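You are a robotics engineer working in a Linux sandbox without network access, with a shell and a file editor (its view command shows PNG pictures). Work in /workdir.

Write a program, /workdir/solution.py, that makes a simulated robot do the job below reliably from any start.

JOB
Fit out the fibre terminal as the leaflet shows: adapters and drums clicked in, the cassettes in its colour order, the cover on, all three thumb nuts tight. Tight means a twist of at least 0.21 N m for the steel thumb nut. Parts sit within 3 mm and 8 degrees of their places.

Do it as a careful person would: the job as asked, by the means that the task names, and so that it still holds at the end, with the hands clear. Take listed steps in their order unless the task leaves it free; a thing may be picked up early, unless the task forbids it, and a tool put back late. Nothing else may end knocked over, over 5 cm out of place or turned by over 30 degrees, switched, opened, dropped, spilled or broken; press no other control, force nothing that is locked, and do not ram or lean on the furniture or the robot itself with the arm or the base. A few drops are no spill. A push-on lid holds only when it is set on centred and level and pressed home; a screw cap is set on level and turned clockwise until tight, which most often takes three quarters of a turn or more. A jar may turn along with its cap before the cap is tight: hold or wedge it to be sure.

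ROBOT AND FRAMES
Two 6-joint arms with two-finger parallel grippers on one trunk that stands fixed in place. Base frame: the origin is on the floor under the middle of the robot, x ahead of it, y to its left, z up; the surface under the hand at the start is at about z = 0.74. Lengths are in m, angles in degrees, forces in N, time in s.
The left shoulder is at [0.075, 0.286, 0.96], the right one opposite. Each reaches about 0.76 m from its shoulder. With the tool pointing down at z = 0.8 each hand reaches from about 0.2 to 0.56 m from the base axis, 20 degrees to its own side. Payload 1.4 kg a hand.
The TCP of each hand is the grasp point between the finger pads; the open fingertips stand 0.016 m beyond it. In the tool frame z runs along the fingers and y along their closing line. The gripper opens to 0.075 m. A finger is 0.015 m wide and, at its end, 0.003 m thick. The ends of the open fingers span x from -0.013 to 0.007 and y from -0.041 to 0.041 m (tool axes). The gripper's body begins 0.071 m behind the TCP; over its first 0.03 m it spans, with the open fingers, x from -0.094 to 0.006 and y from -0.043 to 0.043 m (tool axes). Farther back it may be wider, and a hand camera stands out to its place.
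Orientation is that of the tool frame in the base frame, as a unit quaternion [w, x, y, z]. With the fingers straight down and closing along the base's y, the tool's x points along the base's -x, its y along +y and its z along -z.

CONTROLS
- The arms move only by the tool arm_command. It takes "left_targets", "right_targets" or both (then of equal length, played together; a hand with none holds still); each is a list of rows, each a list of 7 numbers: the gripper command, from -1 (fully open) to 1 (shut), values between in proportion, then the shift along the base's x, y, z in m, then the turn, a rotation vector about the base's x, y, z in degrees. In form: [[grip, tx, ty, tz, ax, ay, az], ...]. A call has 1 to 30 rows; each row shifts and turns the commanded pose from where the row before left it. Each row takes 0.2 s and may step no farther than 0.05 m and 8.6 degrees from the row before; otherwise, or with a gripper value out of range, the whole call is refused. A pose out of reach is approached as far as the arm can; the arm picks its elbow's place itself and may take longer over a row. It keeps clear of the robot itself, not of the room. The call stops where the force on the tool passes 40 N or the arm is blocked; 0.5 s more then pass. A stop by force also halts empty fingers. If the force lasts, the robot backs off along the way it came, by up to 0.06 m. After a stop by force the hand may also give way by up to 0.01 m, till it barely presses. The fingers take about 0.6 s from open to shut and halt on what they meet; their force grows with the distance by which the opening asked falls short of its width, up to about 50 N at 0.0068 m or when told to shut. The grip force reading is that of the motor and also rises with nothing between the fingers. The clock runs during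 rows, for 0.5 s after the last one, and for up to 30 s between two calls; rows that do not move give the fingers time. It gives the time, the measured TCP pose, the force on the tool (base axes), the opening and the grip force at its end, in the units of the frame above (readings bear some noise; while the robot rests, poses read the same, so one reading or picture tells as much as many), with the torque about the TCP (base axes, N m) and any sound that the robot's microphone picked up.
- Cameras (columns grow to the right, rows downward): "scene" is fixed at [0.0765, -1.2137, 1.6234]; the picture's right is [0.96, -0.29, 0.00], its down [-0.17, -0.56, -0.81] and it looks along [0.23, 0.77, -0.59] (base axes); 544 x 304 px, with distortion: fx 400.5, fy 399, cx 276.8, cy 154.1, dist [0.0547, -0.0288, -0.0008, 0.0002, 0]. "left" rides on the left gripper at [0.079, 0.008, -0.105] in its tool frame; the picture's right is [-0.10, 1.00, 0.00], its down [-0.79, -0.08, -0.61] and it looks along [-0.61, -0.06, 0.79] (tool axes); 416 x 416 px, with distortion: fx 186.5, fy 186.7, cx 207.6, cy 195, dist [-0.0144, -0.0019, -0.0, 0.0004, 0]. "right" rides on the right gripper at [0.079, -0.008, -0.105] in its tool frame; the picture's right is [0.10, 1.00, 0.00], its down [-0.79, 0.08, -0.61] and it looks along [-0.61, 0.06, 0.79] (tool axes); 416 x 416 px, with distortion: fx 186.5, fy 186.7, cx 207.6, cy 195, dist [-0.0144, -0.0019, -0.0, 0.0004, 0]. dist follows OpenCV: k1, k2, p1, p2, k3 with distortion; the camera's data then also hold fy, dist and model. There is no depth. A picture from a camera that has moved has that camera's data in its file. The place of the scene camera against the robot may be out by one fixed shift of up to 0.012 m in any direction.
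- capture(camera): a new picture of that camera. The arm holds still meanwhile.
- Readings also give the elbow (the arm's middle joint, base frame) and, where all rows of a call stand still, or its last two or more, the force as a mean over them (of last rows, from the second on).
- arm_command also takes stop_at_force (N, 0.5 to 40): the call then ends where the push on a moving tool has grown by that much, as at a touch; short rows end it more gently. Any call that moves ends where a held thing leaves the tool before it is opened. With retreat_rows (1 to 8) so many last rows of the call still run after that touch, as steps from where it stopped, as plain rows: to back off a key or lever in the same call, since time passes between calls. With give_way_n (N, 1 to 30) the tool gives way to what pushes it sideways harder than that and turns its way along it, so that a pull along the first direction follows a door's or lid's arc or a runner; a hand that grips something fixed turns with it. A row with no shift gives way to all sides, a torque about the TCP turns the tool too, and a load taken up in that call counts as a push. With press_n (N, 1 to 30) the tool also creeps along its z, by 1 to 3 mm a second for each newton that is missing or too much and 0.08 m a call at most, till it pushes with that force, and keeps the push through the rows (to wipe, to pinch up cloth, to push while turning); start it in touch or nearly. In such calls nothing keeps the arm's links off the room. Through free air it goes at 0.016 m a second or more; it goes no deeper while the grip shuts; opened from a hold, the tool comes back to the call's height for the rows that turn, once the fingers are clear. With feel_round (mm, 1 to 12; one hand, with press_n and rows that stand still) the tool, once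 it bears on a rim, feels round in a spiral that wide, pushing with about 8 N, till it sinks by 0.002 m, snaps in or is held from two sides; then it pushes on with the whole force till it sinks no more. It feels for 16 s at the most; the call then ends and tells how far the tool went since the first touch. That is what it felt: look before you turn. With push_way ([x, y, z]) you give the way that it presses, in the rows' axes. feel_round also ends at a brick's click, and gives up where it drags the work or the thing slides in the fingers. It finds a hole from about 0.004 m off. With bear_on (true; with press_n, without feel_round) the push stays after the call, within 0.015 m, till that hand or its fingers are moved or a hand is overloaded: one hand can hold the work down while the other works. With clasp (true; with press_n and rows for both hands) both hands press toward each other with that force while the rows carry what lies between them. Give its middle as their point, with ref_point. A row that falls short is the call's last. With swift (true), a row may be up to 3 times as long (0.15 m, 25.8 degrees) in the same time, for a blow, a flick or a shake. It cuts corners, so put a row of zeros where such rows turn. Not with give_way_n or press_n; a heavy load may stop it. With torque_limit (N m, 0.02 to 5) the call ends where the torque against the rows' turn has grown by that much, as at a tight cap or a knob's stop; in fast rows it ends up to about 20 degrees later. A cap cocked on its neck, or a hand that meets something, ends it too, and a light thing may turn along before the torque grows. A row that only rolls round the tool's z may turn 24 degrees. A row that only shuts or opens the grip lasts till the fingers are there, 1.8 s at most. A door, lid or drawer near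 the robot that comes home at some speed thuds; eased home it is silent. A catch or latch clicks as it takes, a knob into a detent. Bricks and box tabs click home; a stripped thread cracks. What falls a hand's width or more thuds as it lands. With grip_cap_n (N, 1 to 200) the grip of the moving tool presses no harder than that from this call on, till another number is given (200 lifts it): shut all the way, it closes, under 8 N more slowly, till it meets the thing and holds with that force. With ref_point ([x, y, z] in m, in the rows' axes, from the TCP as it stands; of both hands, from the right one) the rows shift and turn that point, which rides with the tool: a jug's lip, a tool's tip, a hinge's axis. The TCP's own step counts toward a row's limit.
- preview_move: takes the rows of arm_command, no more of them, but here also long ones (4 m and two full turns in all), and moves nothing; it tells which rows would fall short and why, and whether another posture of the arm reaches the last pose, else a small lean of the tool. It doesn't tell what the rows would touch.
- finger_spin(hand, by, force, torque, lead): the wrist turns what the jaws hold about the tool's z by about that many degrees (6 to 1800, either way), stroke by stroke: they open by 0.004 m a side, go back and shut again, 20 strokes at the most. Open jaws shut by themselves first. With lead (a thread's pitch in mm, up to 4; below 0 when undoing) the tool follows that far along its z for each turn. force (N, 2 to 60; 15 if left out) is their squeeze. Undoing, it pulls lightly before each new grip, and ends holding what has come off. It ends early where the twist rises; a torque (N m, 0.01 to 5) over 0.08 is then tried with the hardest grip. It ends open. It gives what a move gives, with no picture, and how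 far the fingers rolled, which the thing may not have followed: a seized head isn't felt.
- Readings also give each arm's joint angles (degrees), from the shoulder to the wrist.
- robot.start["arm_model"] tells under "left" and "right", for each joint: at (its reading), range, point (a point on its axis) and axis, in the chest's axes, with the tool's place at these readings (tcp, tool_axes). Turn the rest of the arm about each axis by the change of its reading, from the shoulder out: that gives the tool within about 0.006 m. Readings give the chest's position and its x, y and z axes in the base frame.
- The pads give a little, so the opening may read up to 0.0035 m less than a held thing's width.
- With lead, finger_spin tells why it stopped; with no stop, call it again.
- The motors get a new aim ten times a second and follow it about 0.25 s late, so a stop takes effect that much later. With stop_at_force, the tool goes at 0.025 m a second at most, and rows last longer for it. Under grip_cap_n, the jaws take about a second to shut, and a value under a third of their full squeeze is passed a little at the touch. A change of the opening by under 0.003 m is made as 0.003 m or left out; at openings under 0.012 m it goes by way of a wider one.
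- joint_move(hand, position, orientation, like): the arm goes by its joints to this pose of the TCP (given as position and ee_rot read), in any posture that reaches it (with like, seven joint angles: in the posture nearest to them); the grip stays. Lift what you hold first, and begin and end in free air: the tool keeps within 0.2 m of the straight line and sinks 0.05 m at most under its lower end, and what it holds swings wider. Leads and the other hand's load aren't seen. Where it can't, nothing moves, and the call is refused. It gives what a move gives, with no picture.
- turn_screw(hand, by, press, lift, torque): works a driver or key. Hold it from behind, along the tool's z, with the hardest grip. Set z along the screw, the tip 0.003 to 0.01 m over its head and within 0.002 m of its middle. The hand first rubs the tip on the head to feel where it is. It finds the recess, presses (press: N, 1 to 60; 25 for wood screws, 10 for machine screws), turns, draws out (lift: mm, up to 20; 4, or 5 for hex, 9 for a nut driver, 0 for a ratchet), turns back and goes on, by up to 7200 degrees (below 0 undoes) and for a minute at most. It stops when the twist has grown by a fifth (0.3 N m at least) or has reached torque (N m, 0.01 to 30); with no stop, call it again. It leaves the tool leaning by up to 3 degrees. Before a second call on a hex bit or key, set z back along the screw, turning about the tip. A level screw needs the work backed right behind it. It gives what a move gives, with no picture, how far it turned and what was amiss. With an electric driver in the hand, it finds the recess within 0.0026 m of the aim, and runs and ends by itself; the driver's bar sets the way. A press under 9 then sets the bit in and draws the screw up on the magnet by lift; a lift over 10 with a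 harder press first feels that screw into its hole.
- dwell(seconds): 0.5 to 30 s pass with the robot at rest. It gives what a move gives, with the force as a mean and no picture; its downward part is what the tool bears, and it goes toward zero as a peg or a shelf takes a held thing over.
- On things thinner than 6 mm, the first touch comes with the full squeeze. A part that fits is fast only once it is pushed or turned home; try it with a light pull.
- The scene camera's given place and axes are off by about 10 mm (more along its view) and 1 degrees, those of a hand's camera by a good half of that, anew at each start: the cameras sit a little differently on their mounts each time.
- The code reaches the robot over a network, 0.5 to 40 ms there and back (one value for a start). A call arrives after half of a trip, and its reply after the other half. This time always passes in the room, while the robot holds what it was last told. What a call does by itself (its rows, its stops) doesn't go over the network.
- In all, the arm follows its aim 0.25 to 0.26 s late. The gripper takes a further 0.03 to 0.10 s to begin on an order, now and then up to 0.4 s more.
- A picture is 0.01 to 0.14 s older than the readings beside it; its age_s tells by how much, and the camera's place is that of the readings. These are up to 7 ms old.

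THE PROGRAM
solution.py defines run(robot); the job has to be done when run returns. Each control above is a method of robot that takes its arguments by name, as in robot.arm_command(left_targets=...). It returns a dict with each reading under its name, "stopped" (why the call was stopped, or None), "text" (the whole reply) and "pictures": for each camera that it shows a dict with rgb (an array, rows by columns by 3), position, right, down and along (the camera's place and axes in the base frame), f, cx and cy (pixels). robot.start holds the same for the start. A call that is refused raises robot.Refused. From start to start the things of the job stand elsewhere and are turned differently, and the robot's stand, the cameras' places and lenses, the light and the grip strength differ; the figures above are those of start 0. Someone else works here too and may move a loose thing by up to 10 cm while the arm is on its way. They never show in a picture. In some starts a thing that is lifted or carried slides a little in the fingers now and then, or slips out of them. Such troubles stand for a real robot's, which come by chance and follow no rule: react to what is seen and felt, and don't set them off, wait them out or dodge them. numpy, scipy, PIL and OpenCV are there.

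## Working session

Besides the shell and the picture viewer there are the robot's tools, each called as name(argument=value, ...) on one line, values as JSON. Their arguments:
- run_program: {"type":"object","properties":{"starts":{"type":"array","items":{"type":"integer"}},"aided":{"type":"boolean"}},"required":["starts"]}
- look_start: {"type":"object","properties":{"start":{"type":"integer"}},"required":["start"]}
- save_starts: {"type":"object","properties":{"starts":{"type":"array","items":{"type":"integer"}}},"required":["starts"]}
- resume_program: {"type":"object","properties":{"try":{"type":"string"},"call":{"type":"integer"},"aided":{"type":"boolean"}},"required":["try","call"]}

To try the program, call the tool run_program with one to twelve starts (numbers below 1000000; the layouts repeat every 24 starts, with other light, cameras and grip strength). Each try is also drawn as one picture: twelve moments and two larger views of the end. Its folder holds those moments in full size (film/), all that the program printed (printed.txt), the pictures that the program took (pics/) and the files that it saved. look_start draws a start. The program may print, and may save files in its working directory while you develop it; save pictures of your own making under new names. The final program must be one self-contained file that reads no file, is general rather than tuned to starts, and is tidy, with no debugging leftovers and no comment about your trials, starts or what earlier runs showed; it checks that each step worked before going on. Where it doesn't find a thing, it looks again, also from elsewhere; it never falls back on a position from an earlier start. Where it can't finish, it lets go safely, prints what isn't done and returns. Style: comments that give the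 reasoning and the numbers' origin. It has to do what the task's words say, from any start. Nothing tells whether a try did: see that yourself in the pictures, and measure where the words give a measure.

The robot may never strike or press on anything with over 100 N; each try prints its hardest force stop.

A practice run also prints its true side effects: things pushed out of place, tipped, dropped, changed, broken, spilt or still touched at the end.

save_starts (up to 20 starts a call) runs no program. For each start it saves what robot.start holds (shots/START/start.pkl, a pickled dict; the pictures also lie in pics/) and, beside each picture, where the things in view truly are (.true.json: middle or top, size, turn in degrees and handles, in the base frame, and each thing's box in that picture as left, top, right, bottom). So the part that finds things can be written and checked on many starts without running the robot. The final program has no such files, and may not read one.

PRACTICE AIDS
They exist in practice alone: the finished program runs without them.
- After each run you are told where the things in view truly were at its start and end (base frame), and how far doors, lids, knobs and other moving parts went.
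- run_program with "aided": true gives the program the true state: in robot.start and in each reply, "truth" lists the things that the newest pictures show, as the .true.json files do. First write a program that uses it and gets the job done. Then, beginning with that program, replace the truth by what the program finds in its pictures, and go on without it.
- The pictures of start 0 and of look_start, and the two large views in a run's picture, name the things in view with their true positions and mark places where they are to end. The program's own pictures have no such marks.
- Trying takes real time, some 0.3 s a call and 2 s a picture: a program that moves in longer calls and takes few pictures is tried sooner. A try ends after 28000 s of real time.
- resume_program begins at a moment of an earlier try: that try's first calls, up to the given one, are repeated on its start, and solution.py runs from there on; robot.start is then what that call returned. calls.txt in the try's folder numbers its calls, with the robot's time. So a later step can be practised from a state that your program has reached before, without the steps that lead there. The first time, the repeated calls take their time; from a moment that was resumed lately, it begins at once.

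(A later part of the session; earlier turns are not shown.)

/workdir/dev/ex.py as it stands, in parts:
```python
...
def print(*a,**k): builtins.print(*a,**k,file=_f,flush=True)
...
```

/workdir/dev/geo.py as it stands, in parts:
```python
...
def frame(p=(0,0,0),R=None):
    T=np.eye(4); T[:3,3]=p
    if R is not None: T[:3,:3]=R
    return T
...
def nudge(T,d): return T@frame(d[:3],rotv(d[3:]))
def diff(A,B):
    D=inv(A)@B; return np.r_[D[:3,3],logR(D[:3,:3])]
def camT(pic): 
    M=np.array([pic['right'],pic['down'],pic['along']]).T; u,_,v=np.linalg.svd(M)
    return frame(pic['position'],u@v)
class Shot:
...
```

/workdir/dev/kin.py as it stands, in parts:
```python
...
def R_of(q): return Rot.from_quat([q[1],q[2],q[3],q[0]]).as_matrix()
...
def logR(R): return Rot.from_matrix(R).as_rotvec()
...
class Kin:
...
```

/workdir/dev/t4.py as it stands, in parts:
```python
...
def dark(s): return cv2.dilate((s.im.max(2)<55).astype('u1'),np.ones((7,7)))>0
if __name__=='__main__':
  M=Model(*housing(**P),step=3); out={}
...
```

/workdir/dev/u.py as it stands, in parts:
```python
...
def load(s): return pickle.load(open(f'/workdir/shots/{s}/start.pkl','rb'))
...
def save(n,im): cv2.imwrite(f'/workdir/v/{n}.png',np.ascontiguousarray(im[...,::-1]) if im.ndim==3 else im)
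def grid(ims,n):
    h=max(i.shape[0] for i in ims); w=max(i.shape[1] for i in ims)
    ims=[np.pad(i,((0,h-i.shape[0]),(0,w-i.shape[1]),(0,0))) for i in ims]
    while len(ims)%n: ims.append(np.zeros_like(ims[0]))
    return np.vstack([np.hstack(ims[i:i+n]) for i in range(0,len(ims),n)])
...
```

```bash
cd /workdir/dev; export OMP_NUM_THREADS=1 OPENBLAS_NUM_THREADS=1; ls ../runs/003_start0 ../runs/003_start0/pics; python -c "
from u import *
for r in ['004_start0','006_start0','007_start1']:
    L=pickle.load(open(f'../runs/{r}/log.pkl','rb')); print(r,[(i,l['cam'][0],l['tag']) for i,l in enumerate(L)])
"
```

```text
../runs/003_start0:
calls.txt
film
film.png
log.pkl
pics
printed.txt
solution.py

../runs/003_start0/pics:
000_left.json
000_left.png
000_right.json
000_right.png
000_scene.json
000_scene.png
002_scene.json
002_scene.png
004_right.json
004_right.png
006_right.json
006_right.png
009_right.json
009_right.png
011_right.json
011_right.png
013_right.json
013_right.png
015_right.json
015_right.png
018_right.json
018_right.png
020_right.json
020_right.png
022_right.json
022_right.png
004_start0 [(0, 'r', ''), (1, 'r', ''), (2, 'r', ''), (3, 'r', ''), (4, 'r', ''), (5, 'r', ''), (6, 'r', ''), (7, 'r', ''), (8, 'r', ''), (9, 'r', ''), (10, 'r', ''), (11, 'r', ''), (12, 'r', ''), (13, 'r', ''), (14, 'r', ''), (15, 'r', '')]
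006_start0 [(0, 'l', 'adapter'), (1, 'l', 'adapter'), (2, 'l', 'adapter'), (3, 'l', 'cassette'), (4, 'l', 'cassette'), (5, 'l', 'cassette'), (6, 'l', 'splitter'), (7, 'l', 'splitter'), (8, 'l', 'splitter'), (9, 'l', 'drum'), (10, 'l', 'drum'), (11, 'r', 'grommet'), (12, 'r', 'grommet'), (13, 'r', 'grommet'), (14, 'r', 'nut'), (15, 'r', 'nut'), (16, 'r', 'nut'), (17, 'r', 'capsule'), (18, 'r', 'capsule'), (19, 'r', 'capsule'), (20, 'r', 'cover'), (21, 'r', 'cover'), (22, 'r', 'cover'), (23, 'r', 'pre'), (24, 'r', 'grip'), (25, 's', ''), (26, 'r', ''), (27, 's', ''), (28, 's', '')]
007_start1 [(0, 's', 'survey'), (1, 'l', 'survey'), (2, 'l', 'survey'), (3, 'l', 'survey'), (4, 'l', 'survey'), (5, 'l', 'housing'), (6, 'l', 'housing'), (7, 'l', 'housing'), (8, 'l', 'housing'), (9, 'l', 'housing'), (10, 'l', 'housing'), (11, 'l', 'housing'), (12, 'l', 'housing'), (13, 'l', 'housing'), (14, 'l', 'housing'), (15, 'l', 'housing'), (16, 'r', 'survey'), (17, 'r', 'survey'), (18, 'r', 'survey'), (19, 'r', 'survey'), (20, 'r', 'housing'), (21, 'r', 'housing'), (22, 'r', 'housing'), (23, 'r', 'housing'), (24, 'r', 'housing'), (25, 'r', 'housing'), (26, 'r', 'housing'), (27, 'r', 'housing'), (28, 'r', 'housing'), (29, 'r', 'housing'), (30, 'r', 'housing'), (31, 'l', 'other'), (32, 'l', 'other'), (33, 'l', 'other'), (34, 'l', 'other')]
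```

```bash
cd /workdir/dev; export OMP_NUM_THREADS=1 OPENBLAS_NUM_THREADS=1; python -c "
from u import *
fs=sorted(glob.glob('../runs/003_start0/pics/*right.png'))[1:]
save('a',grid([cv2.imread(f)[::-1,::-1,::-1] for f in fs],3))
L=pickle.load(open('../runs/006_start0/log.pkl','rb'))
save('b',grid([L[i]['pic']['rgb'][::-1,::-1] for i in (0,2,3,5,7,9,11,13,14,17,20,22)],4))
"
```

```text
(no output)
```

View /workdir/v/a.png

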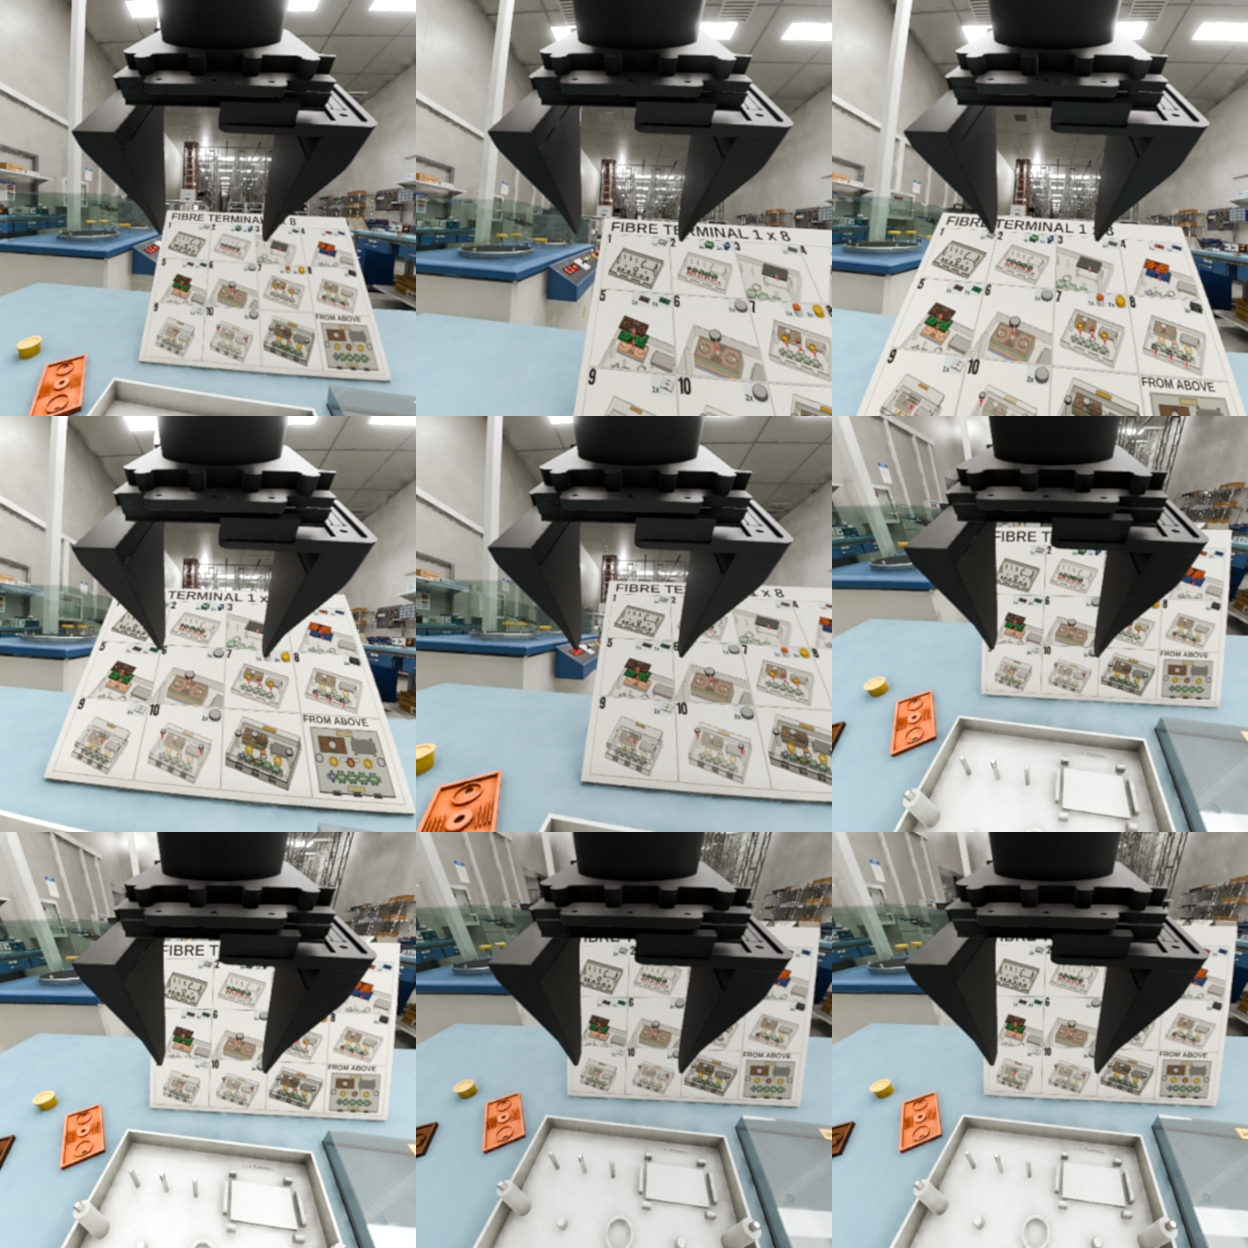

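View /workdir/v/b.png

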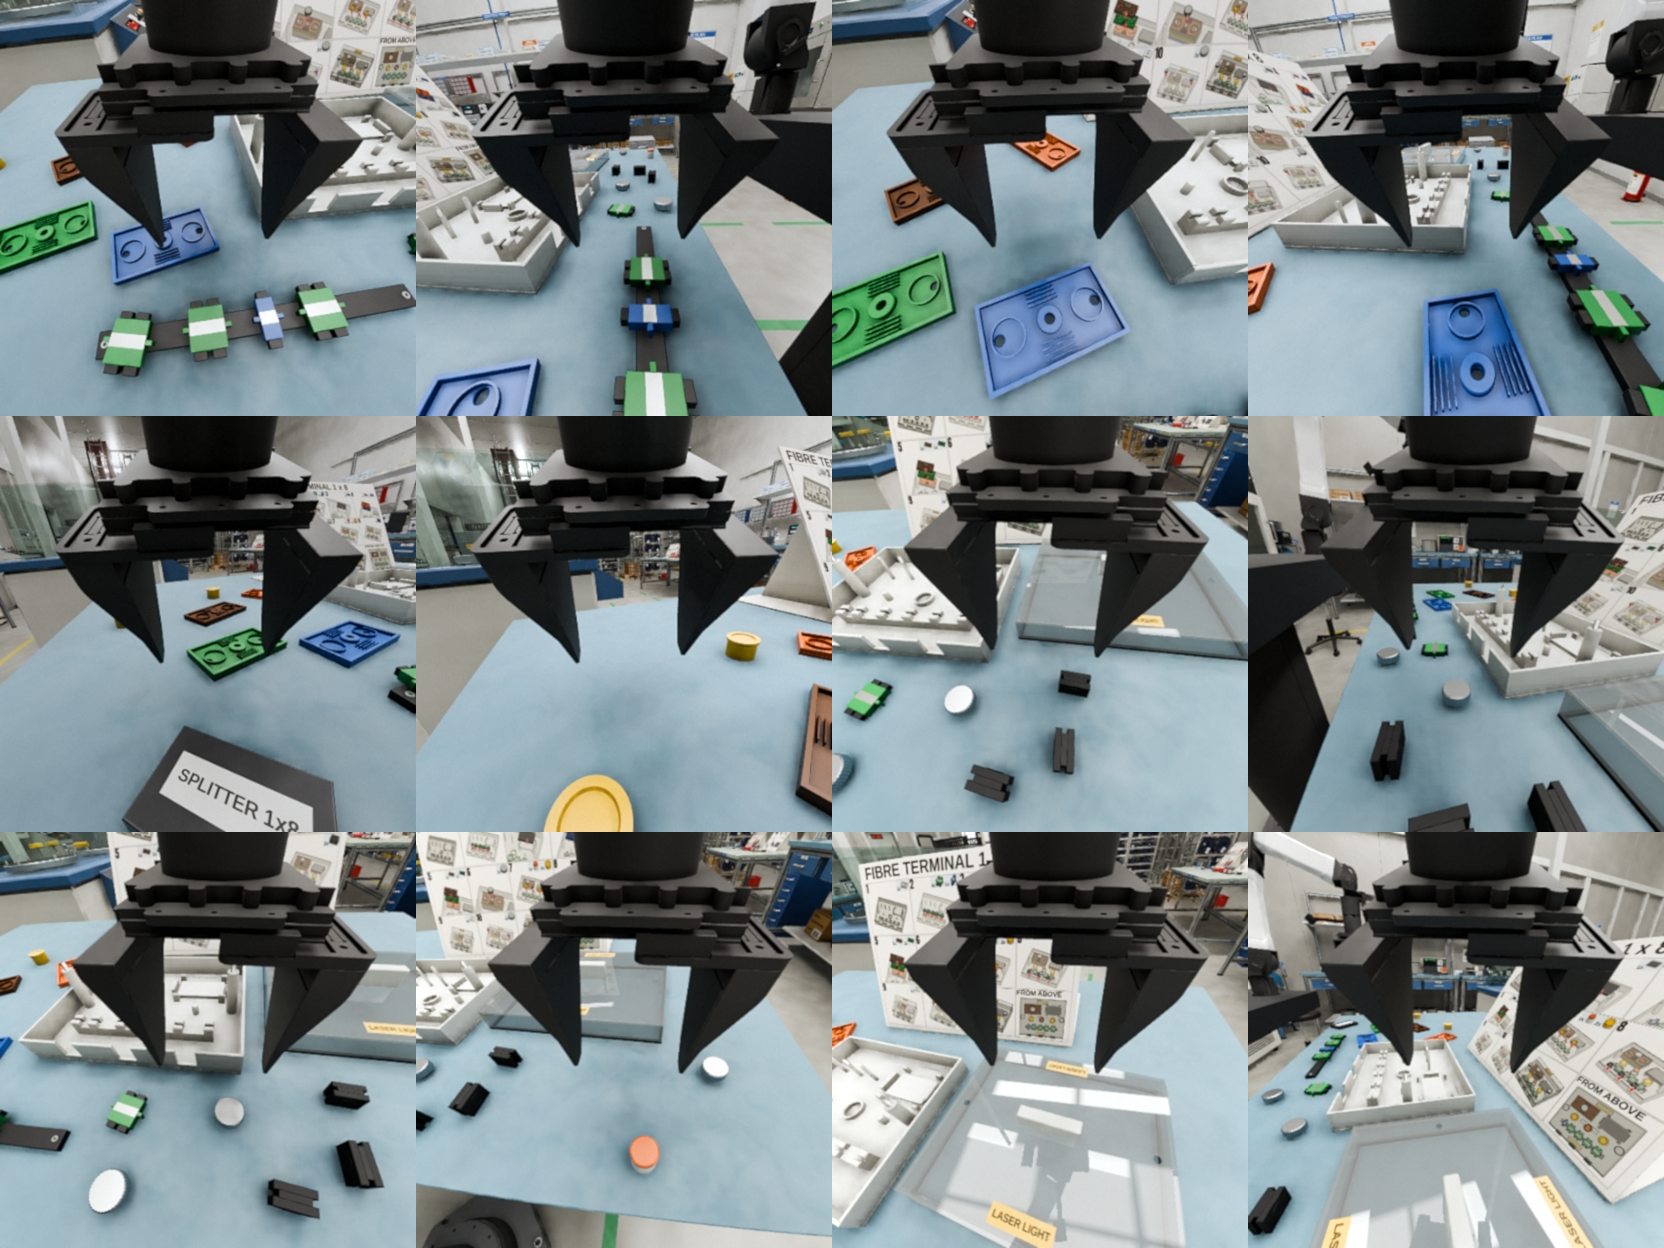

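```bash
cd /workdir/dev; export OMP_NUM_THREADS=1 OPENBLAS_NUM_THREADS=1; python -c "
from u import *; from kin import *
np.set_printoptions(precision=4,suppress=True,linewidth=170)
for st in (0,5):
  d=load(st)
  for h in ('left','right'):
    K=Kin(d,h); q=np.radians([0,0,0,0,90,0]); p,R,Jm,P=K.fk(q,True)
    print(h,d['chest position'],np.degrees(K.rng).round(1).tolist()); print(np.c_[P,Jm[3:].T]); print(p,R.round(3).tolist())
for st in range(24):
    d=load(st); t=json.load(open(glob.glob(f'/workdir/shots/{st}/pics/*scene.true.json')[0]))
    if st==0: print(t if isinstance(t,dict) else t[:2])
" | cut -c1-900
```

```text
left [-0.0, 0.0002, 0.9598] [[-148.0, 173.0], [-88.0, 118.0], [2.0, 175.0], [-88.0, 88.0], [2.0, 178.0], [-118.0, 118.0]]
[[ 0.06    0.3002  0.9189  0.      0.     -1.    ]
 [ 0.08    0.3002  0.9598 -0.0001  1.      0.    ]
 [ 0.08    0.3001  1.2238 -0.0001  1.     -0.    ]
 [ 0.02    0.3001  1.4688 -0.0001  1.     -0.    ]
 [-0.0196  0.3002  1.5428 -1.     -0.0001 -0.0001]
 [ 0.02    0.3002  1.5781  0.0001  0.0001 -1.    ]]
[0.064  0.3002 1.7091] [[1.0, -0.0, -0.0], [0.0, 1.0, -0.0], [0.0, 0.0, 1.0]]
right [-0.0, 0.0002, 0.9598] [[-148.0, 173.0], [-88.0, 118.0], [2.0, 175.0], [-88.0, 88.0], [2.0, 178.0], [-118.0, 118.0]]
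[[ 0.06   -0.2998  0.9189  0.      0.      1.    ]
 [ 0.08   -0.2998  0.9598  0.      1.      0.    ]
 [ 0.08   -0.2998  1.2238  0.      1.      0.    ]
 [ 0.0199 -0.2998  1.4688  0.      1.      0.    ]
 [-0.0197 -0.2998  1.5427  1.     -0.      0.0002]
 [ 0.0199 -0.2998  1.5781 -0.0001 -0.0001  1.    ]]
[ 0.0638 -0.2998  1.709 ] [[1.0, -0.0, -0.0], [0.0, 1.0, -0.0], [0.0, 0.0, 1.0]]
left [-0.0, -0.0001, 0.9599] [[-148.0, 173.0], [-88.0, 118.0], [2.0, 175.0], [-88.0, 88.0], [2.0, 178.0], [-118.0, 118.0]]
[[ 0.06    0.2999  0.919   0.      0.     -1.    ]
 [ 0.08    0.2998  0.9599 -0.      1.      0.    ]
 [ 0.08    0.2999  1.2239 -0.      1.      0.    ]
 [ 0.02    0.2998  1.4689 -0.      1.     -0.    ]
 [-0.0196  0.2999  1.543  -1.     -0.      0.    ]
 [ 0.02    0.2999  1.5782 -0.0001  0.0001 -1.    ]]
[0.0639 0.2999 1.7093] [[1.0, -0.0, 0.0], [0.0, 1.0, -0.0], [-0.0, 0.0, 1.0]]
right [-0.0, -0.0001, 0.9599] [[-148.0, 173.0], [-88.0, 118.0], [2.0, 175.0], [-88.0, 88.0], [2.0, 178.0], [-118.0, 118.0]]
[[ 0.06   -0.3001  0.919   0.      0.      1.    ]
 [ 0.08   -0.3001  0.9599 -0.0001  1.      0.    ]
 [ 0.08   -0.3001  1.2239 -0.0001  1.      0.    ]
 [ 0.0201 -0.3001  1.4689 -0.0001  1.     -0.    ]
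 [-0.0194 -0.3002  1.5429  1.      0.0001 -0.    ]
 [ 0.0201 -0.3001  1.5781 -0.      0.      1.    ]]
[ 0.0641 -0.3001  1.7092] [[1.0, -0.0, -0.0], [0.0, 1.0, 0.0], [0.0, -0.0, 1.0]]
{'time_s': 0.0, 'things': [{'name': 'terminal housing', 'centre': [0.488, -0.126, 0.777], 'size': [0.26, 0.21, 0.074], 'yaw': -92.0, 'tilt': 0, 'foot_top_z': [0.74, 0.814], 'box': [258, 129, 337, 190]}, {'name': 'splitter cartridge', 'centre': [0.274, 0.298, 0.746], 'size': [0.08, 0.05, 0.012], 'yaw': -131.0, 'tilt': 0, 'foot_top_z': [0.74, 0.752], 'box': [204, 107, 225, 120]}, {'name': 'blue splice cassette', 'centre': [0.378, 0.112, 0.744], 'size': [0.1, 0.056, 0.009], 'yaw': -78.0, 'tilt': 0, 'foot_top_z': [0.74, 0.749], 'box': [238, 124, 258, 141]}, {'name': 'orange splice cassette', 'centre': [0.603, 0.083, 0.744], 'size': [0.1, 0.056, 0.009], 'yaw': -146.0, 'tilt': 0, 'foot_top_z': [0.74, 0.749], 'box': [292, 119, 318, 133]}, {'name': 'green splice cassette', 'centre': [0.406, 0.239, 0.744], 'size': [0.1, 0.056, 0.009], 'yaw': -73.0, 'tilt': 0, 'foot_top_z': [0.74, 0.749], 'box': [
```

```bash
cd /workdir/dev; export OMP_NUM_THREADS=1 OPENBLAS_NUM_THREADS=1; cat > k2.py <<'EOF'
import numpy as np, cv2
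from geo import *
def rot(axis,a):
    a=np.asarray(a,float); c,s=np.cos(a),np.sin(a); R=np.zeros(a.shape+(3,3)); i,j=(axis+1)%3,(axis+2)%3
    R[...,axis,axis]=1; R[...,i,i]=R[...,j,j]=c; R[...,j,i]=s; R[...,i,j]=-s
    return R
UP,FORE,BEND,WR=.264,np.hypot(.06,.245),np.arctan2(.06,.245),.074
TOOL=np.array([.044,0,.1663])
LIM=np.radians([[-148,148],[-88,118],[2,175],[-88,88],[-88,88],[-118,118]])
def ik(base,p,R):
    w=p-R@TOOL-base; a1=np.arctan2(w[...,1],w[...,0]); M=rot(2,-a1)@R
    a5=-np.arcsin(np.clip(M[...,1,2],-1,1)); th=np.arctan2(M[...,0,2],M[...,2,2])%(2*np.pi); a6=np.arctan2(M[...,1,0],M[...,1,1])
    x=np.hypot(w[...,0],w[...,1])-.02-WR*np.sin(th); z=w[...,2]-WR*np.cos(th)
    c=(x*x+z*z-UP**2-FORE**2)/(2*UP*FORE); e=np.arccos(np.clip(c,-1,1))
    a2=np.arctan2(x,z)-np.arctan2(FORE*np.sin(e),UP+FORE*np.cos(e)); a3=e+BEND
    q=np.stack([a1,a2,a3,th-a2-a3,a5,a6],-1)
    m=np.minimum(np.minimum(q-LIM[:,0],LIM[:,1]-q).min(-1),(UP+FORE-np.hypot(x,z))*10)
    return q,m
def fk(base,q,jac=False):
    R=np.eye(3); p=np.array(base,float); A=[];P=[]
    for a,ax,off in zip(q,(2,1,1,1,0,2),([0,0,0],[.02,0,0],[0,0,UP],[-.06,0,.245],[0,0,WR],[0,0,0])):
        p=p+R@off; A.append(R[:,ax]); P.append(p); R=R@rot(ax,a)
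    p=p+R@TOOL
    if jac: A=np.array(A); return frame(p,R),np.vstack([np.cross(A,p-np.array(P)).T,A.T])
    return frame(p,R)
def canon(h,deg):
    s=-1 if h=='left' else 1; d=np.array(deg)[[0,1,3,4,5,6]]-[0,0,0,0,90,0]
    return np.radians(d*[s,1,1,1,s,s])
BASE={'left':np.array([.06,.3,.96]),'right':np.array([.06,-.3,.96])}
DOWN=np.diag([-1.,1,-1])
def grip_R(yaw,tilt): return rot(2,np.radians(yaw))@rot(1,-np.radians(tilt))@DOWN
EOF
python -c "
from k2 import *; from u import *; from kin import R_of
np.set_printoptions(precision=3,suppress=True,linewidth=170)
L=pickle.load(open('../runs/007_start1/log.pkl','rb'))
e=[]
for l in L[2:]:
  for h in BASE:
    q=canon(h,l['r'][h+'_joint angles']); T=frame(l['r'][h+'_position'],R_of(l['r'][h+'_ee_rot'])); e.append(np.r_[diff(T,fk(BASE[h],q))*1e3, np.degrees(ik(BASE[h],T[:3,3],T[:3,:3])[0]-q)])
print(np.mean(e,0),np.std(e,0))
# max x reach for left arm, closing axis azimuth c, at several y
for y in (-.1,0,.1,.2,.3):
  print('y',y)
  for c in (0,30,60,90,120,150):
    out=[]
    for tm in (0,15,30,45):
      best=0
      for t in np.arange(-tm,tm+1,5):
        for f in (90,-90):
          X=np.arange(.2,.8,.005); p=np.c_[X,X*0+y,X*0+.765]; q,m=ik(BASE['left'],p,grip_R(c+f,t)); ok=m>.08
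          if ok.any(): best=max(best,X[ok].max())
      out.append(best)
    print('  c',c,np.array(out),end='')
  print()
for st in range(24):
    t=json.load(open(glob.glob(f'/workdir/shots/{st}/pics/*scene.true.json')[0]))['things']
    H=[a for a in t if 'housing' in a['name']][0]; C=[a for a in t if 'cover' in a['name']]; A=[a['centre'] for a in t if 'adapter' in a['name'] and a['centre'][2]>.75]
    print(st,H['centre'][:2],H['yaw'],'cover',C and C[0]['centre'][:2],C and C[0]['yaw'],'strip',np.round(np.median([a[0] for a in A]),3),sorted(a[1] for a in A))
"
```

```text
[-0.009 -0.035  0.027  0.245 -0.128  0.38   0.002  0.006 -0.003  0.009 -0.013 -0.018] [0.201 0.227 0.234 0.897 1.085 1.17  0.035 0.055 0.096 0.098 0.046 0.061]
y -0.1
  c 0 [0.34  0.42  0.48  0.525]  c 30 [0.325 0.43  0.51  0.58 ]  c 60 [0.335 0.425 0.515 0.59 ]  c 90 [0.355 0.42  0.485 0.55 ]  c 120 [0.41  0.42  0.42  0.425]  c 150 [0.42  0.435 0.44  0.44 ]
y 0
  c 0 [0.455 0.505 0.57  0.585]  c 30 [0.44  0.51  0.575 0.63 ]  c 60 [0.435 0.515 0.59  0.655]  c 90 [0.445 0.51  0.575 0.635]  c 120 [0.51  0.54  0.565 0.585]  c 150 [0.49 0.49 0.49 0.49]
y 0.1
  c 0 [0.56  0.575 0.585 0.59 ]  c 30 [0.505 0.56  0.61  0.655]  c 60 [0.495 0.565 0.63  0.69 ]  c 90 [0.5   0.565 0.63  0.685]  c 120 [0.515 0.555 0.6   0.64 ]  c 150 [0.55 0.55 0.55 0.55]
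y 0.2
  c 0 [0.58  0.585 0.585 0.585]  c 30 [0.545 0.585 0.625 0.665]  c 60 [0.53  0.595 0.655 0.71 ]  c 90 [0.53  0.595 0.655 0.715]  c 120 [0.54  0.59  0.64  0.685]  c 150 [0.585 0.6   0.61  0.615]
y 0.3
  c 0 [0.58  0.585 0.585 0.585]  c 30 [0.56  0.63  0.65  0.665]  c 60 [0.545 0.6   0.655 0.705]  c 90 [0.54  0.605 0.665 0.725]  c 120 [0.545 0.6   0.655 0.705]  c 150 [0.56  0.63  0.65  0.665]
0 [0.488, -0.126] -92.0 cover [0.511, -0.419] -94.0 strip 0.295 [-0.008, 0.033, 0.078, 0.134]
1 [0.555, -0.015] -90.0 cover [0.598, -0.361] -85.0 strip 0.395 [0.041, 0.092, 0.178, 0.237]
2 [0.576, 0.001] 3.0 cover [0.593, -0.269] -86.0 strip 0.395 [0.079, 0.142, 0.183, 0.249]
3 [0.512, -0.018] -86.0 cover [0.498, -0.307] -89.0 strip 0.345 [0.041, 0.092, 0.133, 0.185]
4 [0.529, -0.012] -90.0 cover [0.586, -0.362] 85.0 strip 0.344 [0.116, 0.189]
5 [0.523, -0.073] -93.0 cover [0.561, -0.481] 163.0 strip 0.345 [0.042, 0.083, 0.128, 0.186]
6 [0.575, 0.018] -91.0 cover [0.605, -0.34] -96.0 strip 0.397 [0.092, 0.133, 0.192, 0.263]
7 [0.632, -0.079] -91.0 cover [0.653, -0.37] -90.0 strip 0.446 [-0.009, 0.042, 0.086, 0.137]
8 [0.505, 0.035] -90.0 cover [0.526, -0.331] 1.0 strip 0.345 [0.142, 0.183, 0.228, 0.279]
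9 [0.578, -0.007] 90.0 cover [0.58, -0.376] 72.0 strip 0.395 [0.041, 0.092, 0.133, 0.178, 0.233]
10 [0.561, 0.003] -85.0 cover [0.714, -0.321] 178.0 strip 0.395 [0.057, 0.141, 0.183, 0.228, 0.293]
11 [0.591, -0.058] -81.0 cover [0.599, -0.392] -90.0 strip 0.393 [-0.02, 0.042, 0.14, 0.213]
12 [0.572, 0.006] -175.0 cover [0.6, -0.325] -87.0 strip 0.395 [0.092, 0.184, 0.232]
13 [0.623, 0.038] -104.0 cover [0.725, -0.347] 169.0 strip 0.445 [0.091, 0.142, 0.183, 0.228, 0.279]
14 [0.524, 0.015] -84.0 cover [0.539, -0.408] 78.0 strip 0.344 [0.092, 0.134, 0.178, 0.232]
15 [0.553, -0.064] -98.0 cover [0.553, -0.413] 82.0 strip 0.344 [0.008, 0.086, 0.142]
16 [0.501, -0.063] -91.0 cover [0.534, -0.398] -93.0 strip 0.345 [-0.016, 0.042, 0.083, 0.128, 0.18]
17 [0.581, -0.116] -4.0 cover [0.595, -0.441] -96.0 strip 0.395 [-0.008, 0.033, 0.078, 0.158]
18 [0.455, -0.113] -92.0 cover [0.493, -0.489] -2.0 strip 0.298 [-0.072, -0.008, 0.065]
19 [0.525, 0.045] -89.0 cover [0.555, -0.26] -92.0 strip 0.345 [0.079, 0.142, 0.183, 0.235]
20 [0.493, -0.041] -100.0 cover [0.554, -0.394] 94.0 strip 0.295 [0.026, 0.092, 0.139, 0.192, 0.246]
21 [0.505, -0.065] -90.0 cover [0.645, -0.424] -178.0 strip 0.345 [-0.009, 0.042, 0.083, 0.128, 0.179]
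22 [0.455, -0.115] -90.0 cover [0.512, -0.454] 93.0 strip 0.295 [-0.059, -0.008, 0.033, 0.105, 0.164]
23 [0.593, 0.093] -89.0 cover [0.646, -0.188] -89.0 strip 0.447 [0.104, 0.192, 0.233, 0.288, 0.343]
```

```bash
cd /workdir/dev; export OMP_NUM_THREADS=1 OPENBLAS_NUM_THREADS=1; cat > t7.py <<'EOF'
from t4 import *
from kin import Kin,R_of,J
CAL=pickle.load(open('cal.pkl','rb'))
def toolT(l): h=l['cam']; return frame(l['r'][h+'_position'],R_of(l['r'][h+'_ee_rot']))
def camcal(st,l):
    h=l['cam']; K=Kin(load(st),h); qq=np.radians(np.array(l['r'][h+'_joint angles'])[J]); x=CAL[st]; y=x[3:15] if h=='left' else x[15:27]
    Tt=toolT(l); return frame(*K.fk(qq+y[:6]))@inv(frame(*K.fk(qq)))@Tt@nudge(inv(Tt)@camT(l['pic']),y[6:])
if __name__=='__main__':
  ims=[]
  for st in map(int,sys.argv[1:]):
    L=pickle.load(open(f'../runs/007_start{st}/log.pkl','rb')); k=.6
    X,Y=np.meshgrid(np.arange(900,150,-1/k),np.arange(650,-700,-1/k),indexing='ij'); Pw=np.stack([X,Y,X*0+745],-1)/1e3
    best=np.zeros(X.shape); out=np.zeros(X.shape+(3,),'u1')
    for l in L:
        if l['tag']!='survey' or l['cam']=='scene': continue
        s=Shot(l['pic']); C=camcal(st,l); Q=app(inv(C),Pw); uv=s.px(Q); m=cv2.dilate(((s.im.max(2)<80)&(np.arange(416)[:,None]>165)).astype('u1'),np.ones((9,9))); 
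        n,lab=cv2.connectedComponents(m); m=lab==lab[400,208]
        ok=(uv>2).all(-1)&(uv<413).all(-1)&(Q[...,2]>0)&(s.at(uv,m.astype('f4'))<.1); w=ok/np.linalg.norm(Q,axis=-1)
        im=s.at(uv,s.rgb); out[w>best]=im[w>best]; best=np.maximum(best,w)
    for sy in (1,-1):
        for r in (.49,.6,.68): cv2.circle(out,(int((650-sy*300)*k),int((900-60)*k)),int(r*1e3*k),(255,0,0))
    cv2.putText(out,str(st),(10,30),0,1,(255,0,0),2); ims.append(out)
  save('a',grid(ims,2))
EOF
python t7.py 1 7 12 13 2 23
```

```text
(no output)
```

View /workdir/v/a.png

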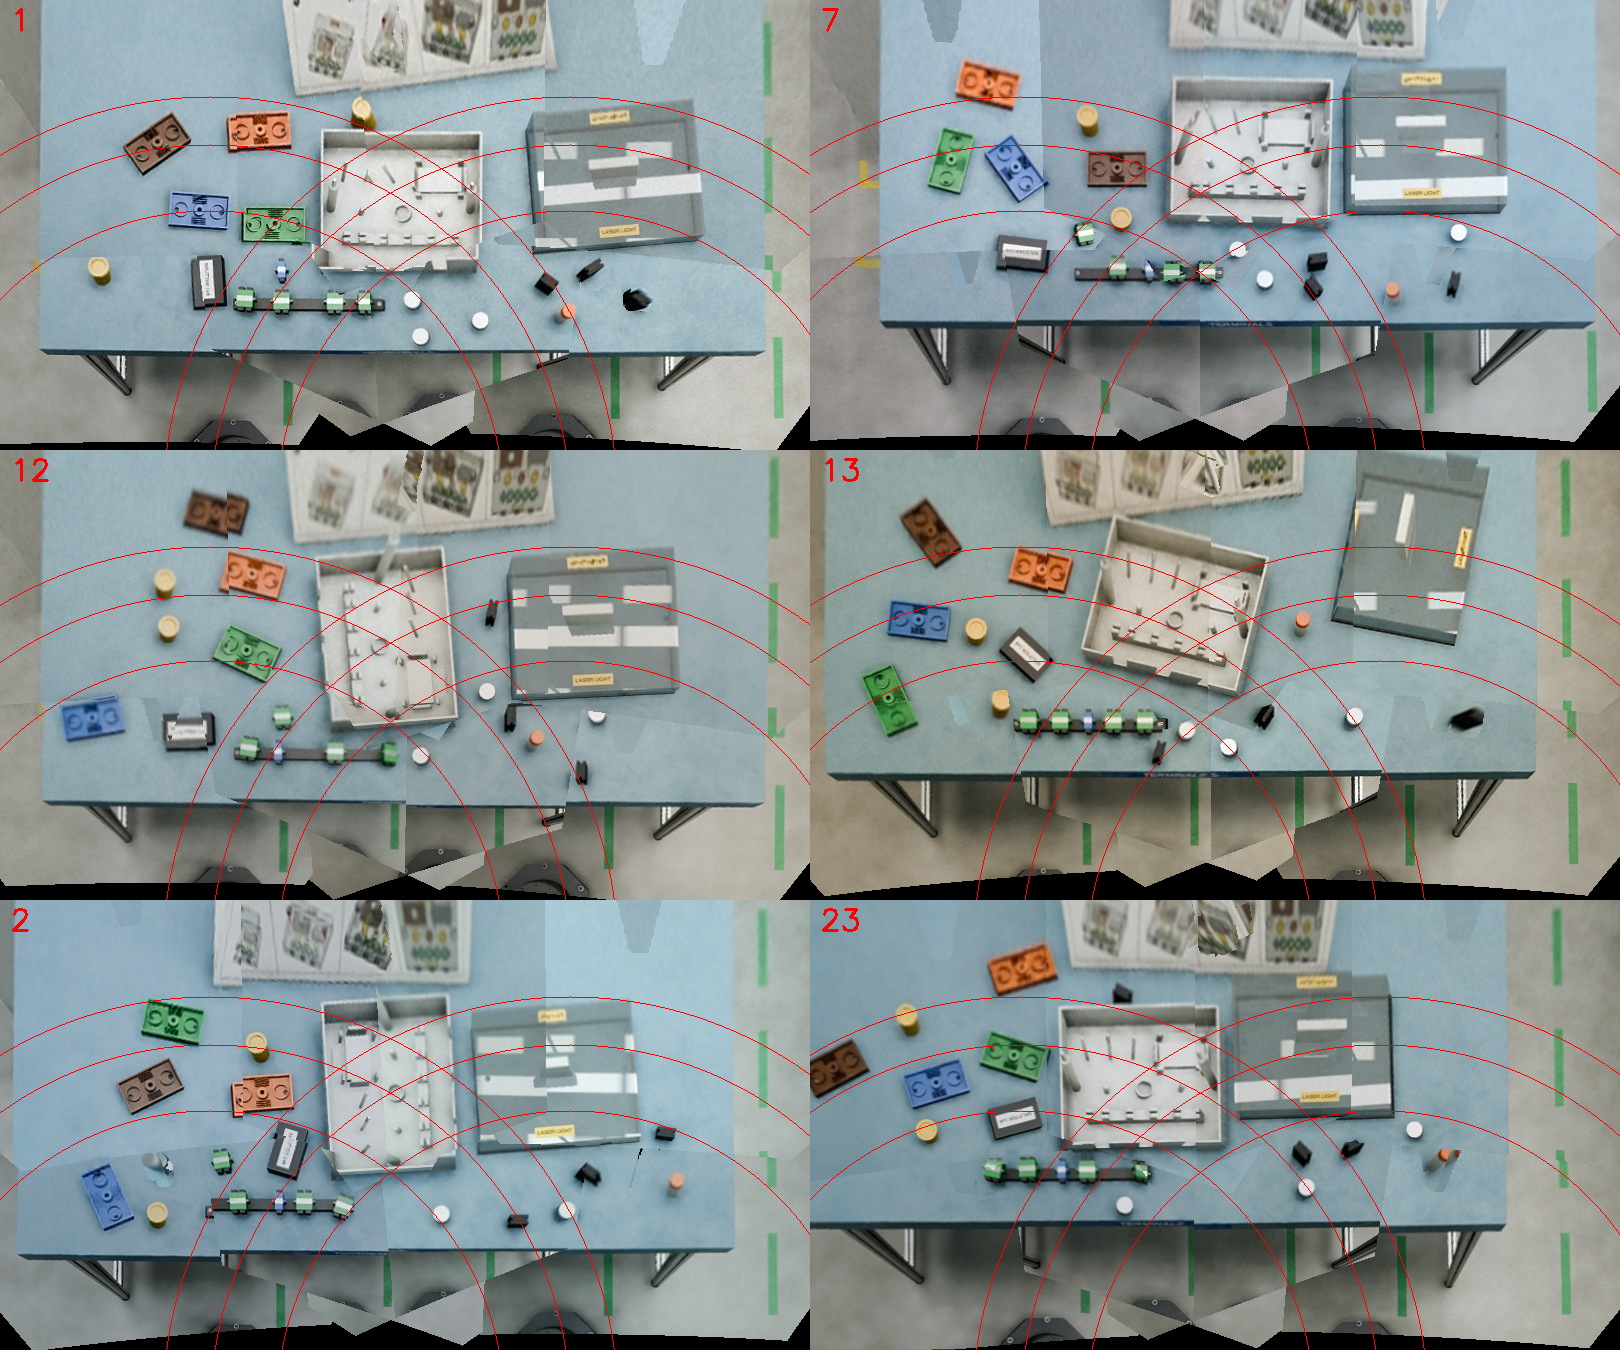

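```bash
cd /workdir; cat > solution.py <<'EOF'
import sys; sys.path.insert(0,'/workdir/dev')
from k2 import *
from kin import R_of
from scipy.spatial.transform import Rotation as Rot
import pickle
def run(robot):
    rng=np.random.default_rng(1); log=[]; h='right'; B=BASE[h]
    st={'C':None}
    def rec(r,tag):
        log.append(dict(tag=tag,C=st['C'],q=canon(h,r[h+'_joint angles']),T=frame(r[h+'_position'],R_of(r[h+'_ee_rot'])),F=np.r_[r[h+'_contact_force'],r[h+'_moment']],mean=r.get(h+'_mean force'),stopped=r['stopped'],text=r['text'],t=r['time']))
    def go(Ts,tag,g=1,**kw):
        rows=[]
        for T in Ts:
            C=st['C']; rows.append([g,*map(float,T[:3,3]-C[:3,3]),*map(float,np.degrees(logR(T[:3,:3]@C[:3,:3].T)))]); st['C']=T
        r=robot.arm_command(**{h+'_targets':rows},**kw); rec(r,tag); return r
    def jm(T):
        x=Rot.from_matrix(T[:3,:3]).as_quat(); r=robot.joint_move(hand=h,position=T[:3,3].tolist(),orientation=[x[3],*x[:3]]); st['C']=T; rec(r,'jm'); return r
    for p,y,t in (([.45,-.3,.92],0,0),([.55,-.15,.92],40,25)):
        T=frame(p,grip_R(y,t)); jm(T); q0=ik(B,T[:3,3],T[:3,:3])[0]; q=q0.copy(); go([T],'still')
        for i in range(30):
            a=np.radians([3,1,.3][i%3]); d=rng.uniform(-1,1,6)*a-.3*(q-q0)*(i%3==0); n=[3,2,1][i%3]
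            go([fk(B,q+d*(k+1)/n) for k in range(n)],'step'); q=q+d
            if i%5==0: go([st['C']]*3,'still')
    tr=robot.start['truth']
    H=[t for t in tr if 'cover' in t['name']][0]
    for p,y,t in (([H['centre'][0]-.19,-.62,.80],-40,0),([H['centre'][0]-.17,-.62,.80],-40,25)):
        jm(frame(np.add(p,[0,0,.1]),grip_R(y,t))); 
        go([frame(np.add(p,[0,0,z]),grip_R(y,t)) for z in (.075,.05,.025,0)],'down')
        for z in np.arange(.01,.13,.01):
            r=go([frame(np.add(p,[0,0,-z]),grip_R(y,t))]*2,'press')
            if r['stopped']: break
        go([frame(np.add(p,[0,0,z]),grip_R(y,t)) for z in np.linspace(-z,.05,8)],'up')
        r=go([frame(np.add(p,[0,0,z]),grip_R(y,t)) for z in np.linspace(.05,-.09,15)],'saf',stop_at_force=6)
        go([st['C']],'still'); r=go([st['C']]*5,'pressn',press_n=15); go([st['C']],'still')
        go([frame(st['C'][:3,3]+[0,0,z],st['C'][:3,:3]) for z in (.03,.06,.09)],'up')
    pickle.dump(log,open('log.pkl','wb'))
EOF
```

```text
(no output)
```

run_program(starts=[0,24,48], aided=true)

```text
start 0: the program ran to its end; ended at 125 s after 114 calls; force stops 1, the hardest at 40 N; side effects: none; picture: runs/008_start0/film.png
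truly, at the start (base frame, m): terminal housing middle [0.488, -0.126, 0.777], turned -92.0 degrees; splitter cartridge middle [0.274, 0.298, 0.746], turned -131.0 degrees; blue splice cassette middle [0.378, 0.112, 0.744], turned -78.0 degrees; orange splice cassette middle [0.603, 0.083, 0.744], turned -146.0 degrees; green splice cassette middle [0.406, 0.239, 0.744], turned -73.0 degrees; brown splice cassette middle [0.537, 0.223, 0.744], turned -63.0 degrees; desiccant capsule middle [0.259, -0.522, 0.755], turned -138.0 degrees; cable grommet middle [0.296, -0.338, 0.751], turned 178.0 degrees; cable grommet middle [0.354, -0.348, 0.751], turned 82.0 degrees; cable grommet middle [0.271, -0.285, 0.751], turned -99.0 degrees; clear cover middle [0.511, -0.419, 0.768], turned -94.0 degrees; single adapter middle [0.295, 0.033, 0.753], turned -90.0 degrees; twin adapter middle [0.294, 0.134, 0.753], turned -102.0 degrees; twin adapter middle [0.295, 0.078, 0.753], turned -90.0 degrees; twin adapter middle [0.295, -0.008, 0.753], turned -90.0 degrees; twin adapter middle [0.327, -0.141, 0.745], turned -104.0 degrees
truly, at the end (base frame, m): terminal housing middle [0.488, -0.126, 0.777], turned -92.0 degrees; splitter cartridge middle [0.274, 0.298, 0.746], turned -131.0 degrees; blue splice cassette middle [0.378, 0.112, 0.744], turned -78.0 degrees; orange splice cassette middle [0.603, 0.083, 0.744], turned -146.0 degrees; green splice cassette middle [0.406, 0.239, 0.744], turned -73.0 degrees; brown splice cassette middle [0.537, 0.223, 0.744], turned -63.0 degrees; desiccant capsule middle [0.259, -0.522, 0.755], turned -138.0 degrees; cable grommet middle [0.296, -0.338, 0.751], turned 178.0 degrees; cable grommet middle [0.354, -0.348, 0.751],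 turned 82.0 degrees; cable grommet middle [0.271, -0.285, 0.751], turned -99.0 degrees; clear cover middle [0.511, -0.419, 0.768], turned -94.0 degrees; single adapter middle [0.295, 0.033, 0.753], turned -90.0 degrees; twin adapter middle [0.294, 0.134, 0.753], turned -102.0 degrees; twin adapter middle [0.295, 0.078, 0.753], turned -90.0 degrees; twin adapter middle [0.295, -0.008, 0.753], turned -90.0 degrees; twin adapter middle [0.327, -0.141, 0.745], turned -104.0 degrees

start 24: the program ran to its end; ended at 122 s after 114 calls; force stops 1, the hardest at 41 N; side effects: none; picture: runs/008_start24/film.png
truly, at the start (base frame, m): terminal housing middle [0.488, -0.126, 0.777], turned -92.0 degrees; splitter cartridge middle [0.274, 0.298, 0.746], turned -131.0 degrees; blue splice cassette middle [0.378, 0.112, 0.744], turned -78.0 degrees; orange splice cassette middle [0.603, 0.083, 0.744], turned -146.0 degrees; green splice cassette middle [0.406, 0.239, 0.744], turned -73.0 degrees; brown splice cassette middle [0.537, 0.223, 0.744], turned -63.0 degrees; desiccant capsule middle [0.259, -0.522, 0.755], turned -138.0 degrees; cable grommet middle [0.296, -0.338, 0.751], turned 178.0 degrees; cable grommet middle [0.354, -0.348, 0.751], turned 82.0 degrees; cable grommet middle [0.271, -0.285, 0.751], turned -99.0 degrees; clear cover middle [0.511, -0.419, 0.768], turned -94.0 degrees; single adapter middle [0.295, 0.033, 0.753], turned -90.0 degrees; twin adapter middle [0.294, 0.134, 0.753], turned -102.0 degrees; twin adapter middle [0.295, 0.078, 0.753], turned -90.0 degrees; twin adapter middle [0.295, -0.008, 0.753], turned -90.0 degrees; twin adapter middle [0.327, -0.141, 0.745], turned -104.0 degrees
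truly, at the end (base frame, m): terminal housing middle [0.488, -0.126, 0.777], turned -92.0 degrees; splitter cartridge middle [0.274, 0.298, 0.746], turned -131.0 degrees; blue splice cassette middle [0.378, 0.112, 0.744], turned -78.0 degrees; orange splice cassette middle [0.603, 0.083, 0.744], turned -146.0 degrees; green splice cassette middle [0.406, 0.239, 0.744], turned -73.0 degrees; brown splice cassette middle [0.537, 0.223, 0.744], turned -63.0 degrees; desiccant capsule middle [0.259, -0.522, 0.755], turned -138.0 degrees; cable grommet middle [0.296, -0.338, 0.751], turned 178.0 degrees; cable grommet middle [0.354, -0.348, 0.751], turned 82.0 degrees; cable grommet middle [0.271, -0.285, 0.751], turned -99.0 degrees; clear cover middle [0.511, -0.419, 0.768], turned -94.0 degrees; single adapter middle [0.295, 0.033, 0.753], turned -90.0 degrees; twin adapter middle [0.294, 0.134, 0.753], turned -102.0 degrees; twin adapter middle [0.295, 0.078, 0.753], turned -90.0 degrees; twin adapter middle [0.295, -0.008, 0.753], turned -90.0 degrees; twin adapter middle [0.327, -0.141, 0.745], turned -104.0 degrees

start 48: the program ran to its end; ended at 122 s after 115 calls; force stops 1, the hardest at 45 N; side effects: none; picture: runs/008_start48/film.png
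truly, at the start (base frame, m): terminal housing middle [0.488, -0.126, 0.777], turned -92.0 degrees; splitter cartridge middle [0.274, 0.298, 0.746], turned -131.0 degrees; blue splice cassette middle [0.378, 0.112, 0.744], turned -78.0 degrees; orange splice cassette middle [0.603, 0.083, 0.744], turned -146.0 degrees; green splice cassette middle [0.406, 0.239, 0.744], turned -73.0 degrees; brown splice cassette middle [0.537, 0.223, 0.744], turned -63.0 degrees; desiccant capsule middle [0.259, -0.522, 0.755], turned -138.0 degrees; cable grommet middle [0.296, -0.338, 0.751], turned 178.0 degrees; cable grommet middle [0.354, -0.348, 0.751], turned 82.0 degrees; cable grommet middle [0.271, -0.285, 0.751], turned -99.0 degrees; clear cover middle [0.511, -0.419, 0.768], turned -94.0 degrees; single adapter middle [0.295, 0.033, 0.753], turned -90.0 degrees; twin adapter middle [0.294, 0.134, 0.753], turned -102.0 degrees; twin adapter middle [0.295, 0.078, 0.753], turned -90.0 degrees; twin adapter middle [0.295, -0.008, 0.753], turned -90.0 degrees; twin adapter middle [0.327, -0.141, 0.745], turned -104.0 degrees
truly, at the end (base frame, m): terminal housing middle [0.488, -0.126, 0.777], turned -92.0 degrees; splitter cartridge middle [0.274, 0.298, 0.746], turned -131.0 degrees; blue splice cassette middle [0.378, 0.112, 0.744], turned -78.0 degrees; orange splice cassette middle [0.603, 0.083, 0.744], turned -146.0 degrees; green splice cassette middle [0.406, 0.239, 0.744], turned -73.0 degrees; brown splice cassette middle [0.537, 0.223, 0.744], turned -63.0 degrees; desiccant capsule middle [0.259, -0.522, 0.755], turned -138.0 degrees; cable grommet middle [0.296, -0.338, 0.751], turned 178.0 degrees; cable grommet middle [0.354, -0.348, 0.751],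 turned 82.0 degrees; cable grommet middle [0.271, -0.285, 0.751], turned -99.0 degrees; clear cover middle [0.511, -0.419, 0.768], turned -94.0 degrees; single adapter middle [0.295, 0.033, 0.753], turned -90.0 degrees; twin adapter middle [0.294, 0.134, 0.753], turned -102.0 degrees; twin adapter middle [0.295, 0.078, 0.753], turned -90.0 degrees; twin adapter middle [0.295, -0.008, 0.753], turned -90.0 degrees; twin adapter middle [0.327, -0.141, 0.745], turned -104.0 degrees
```

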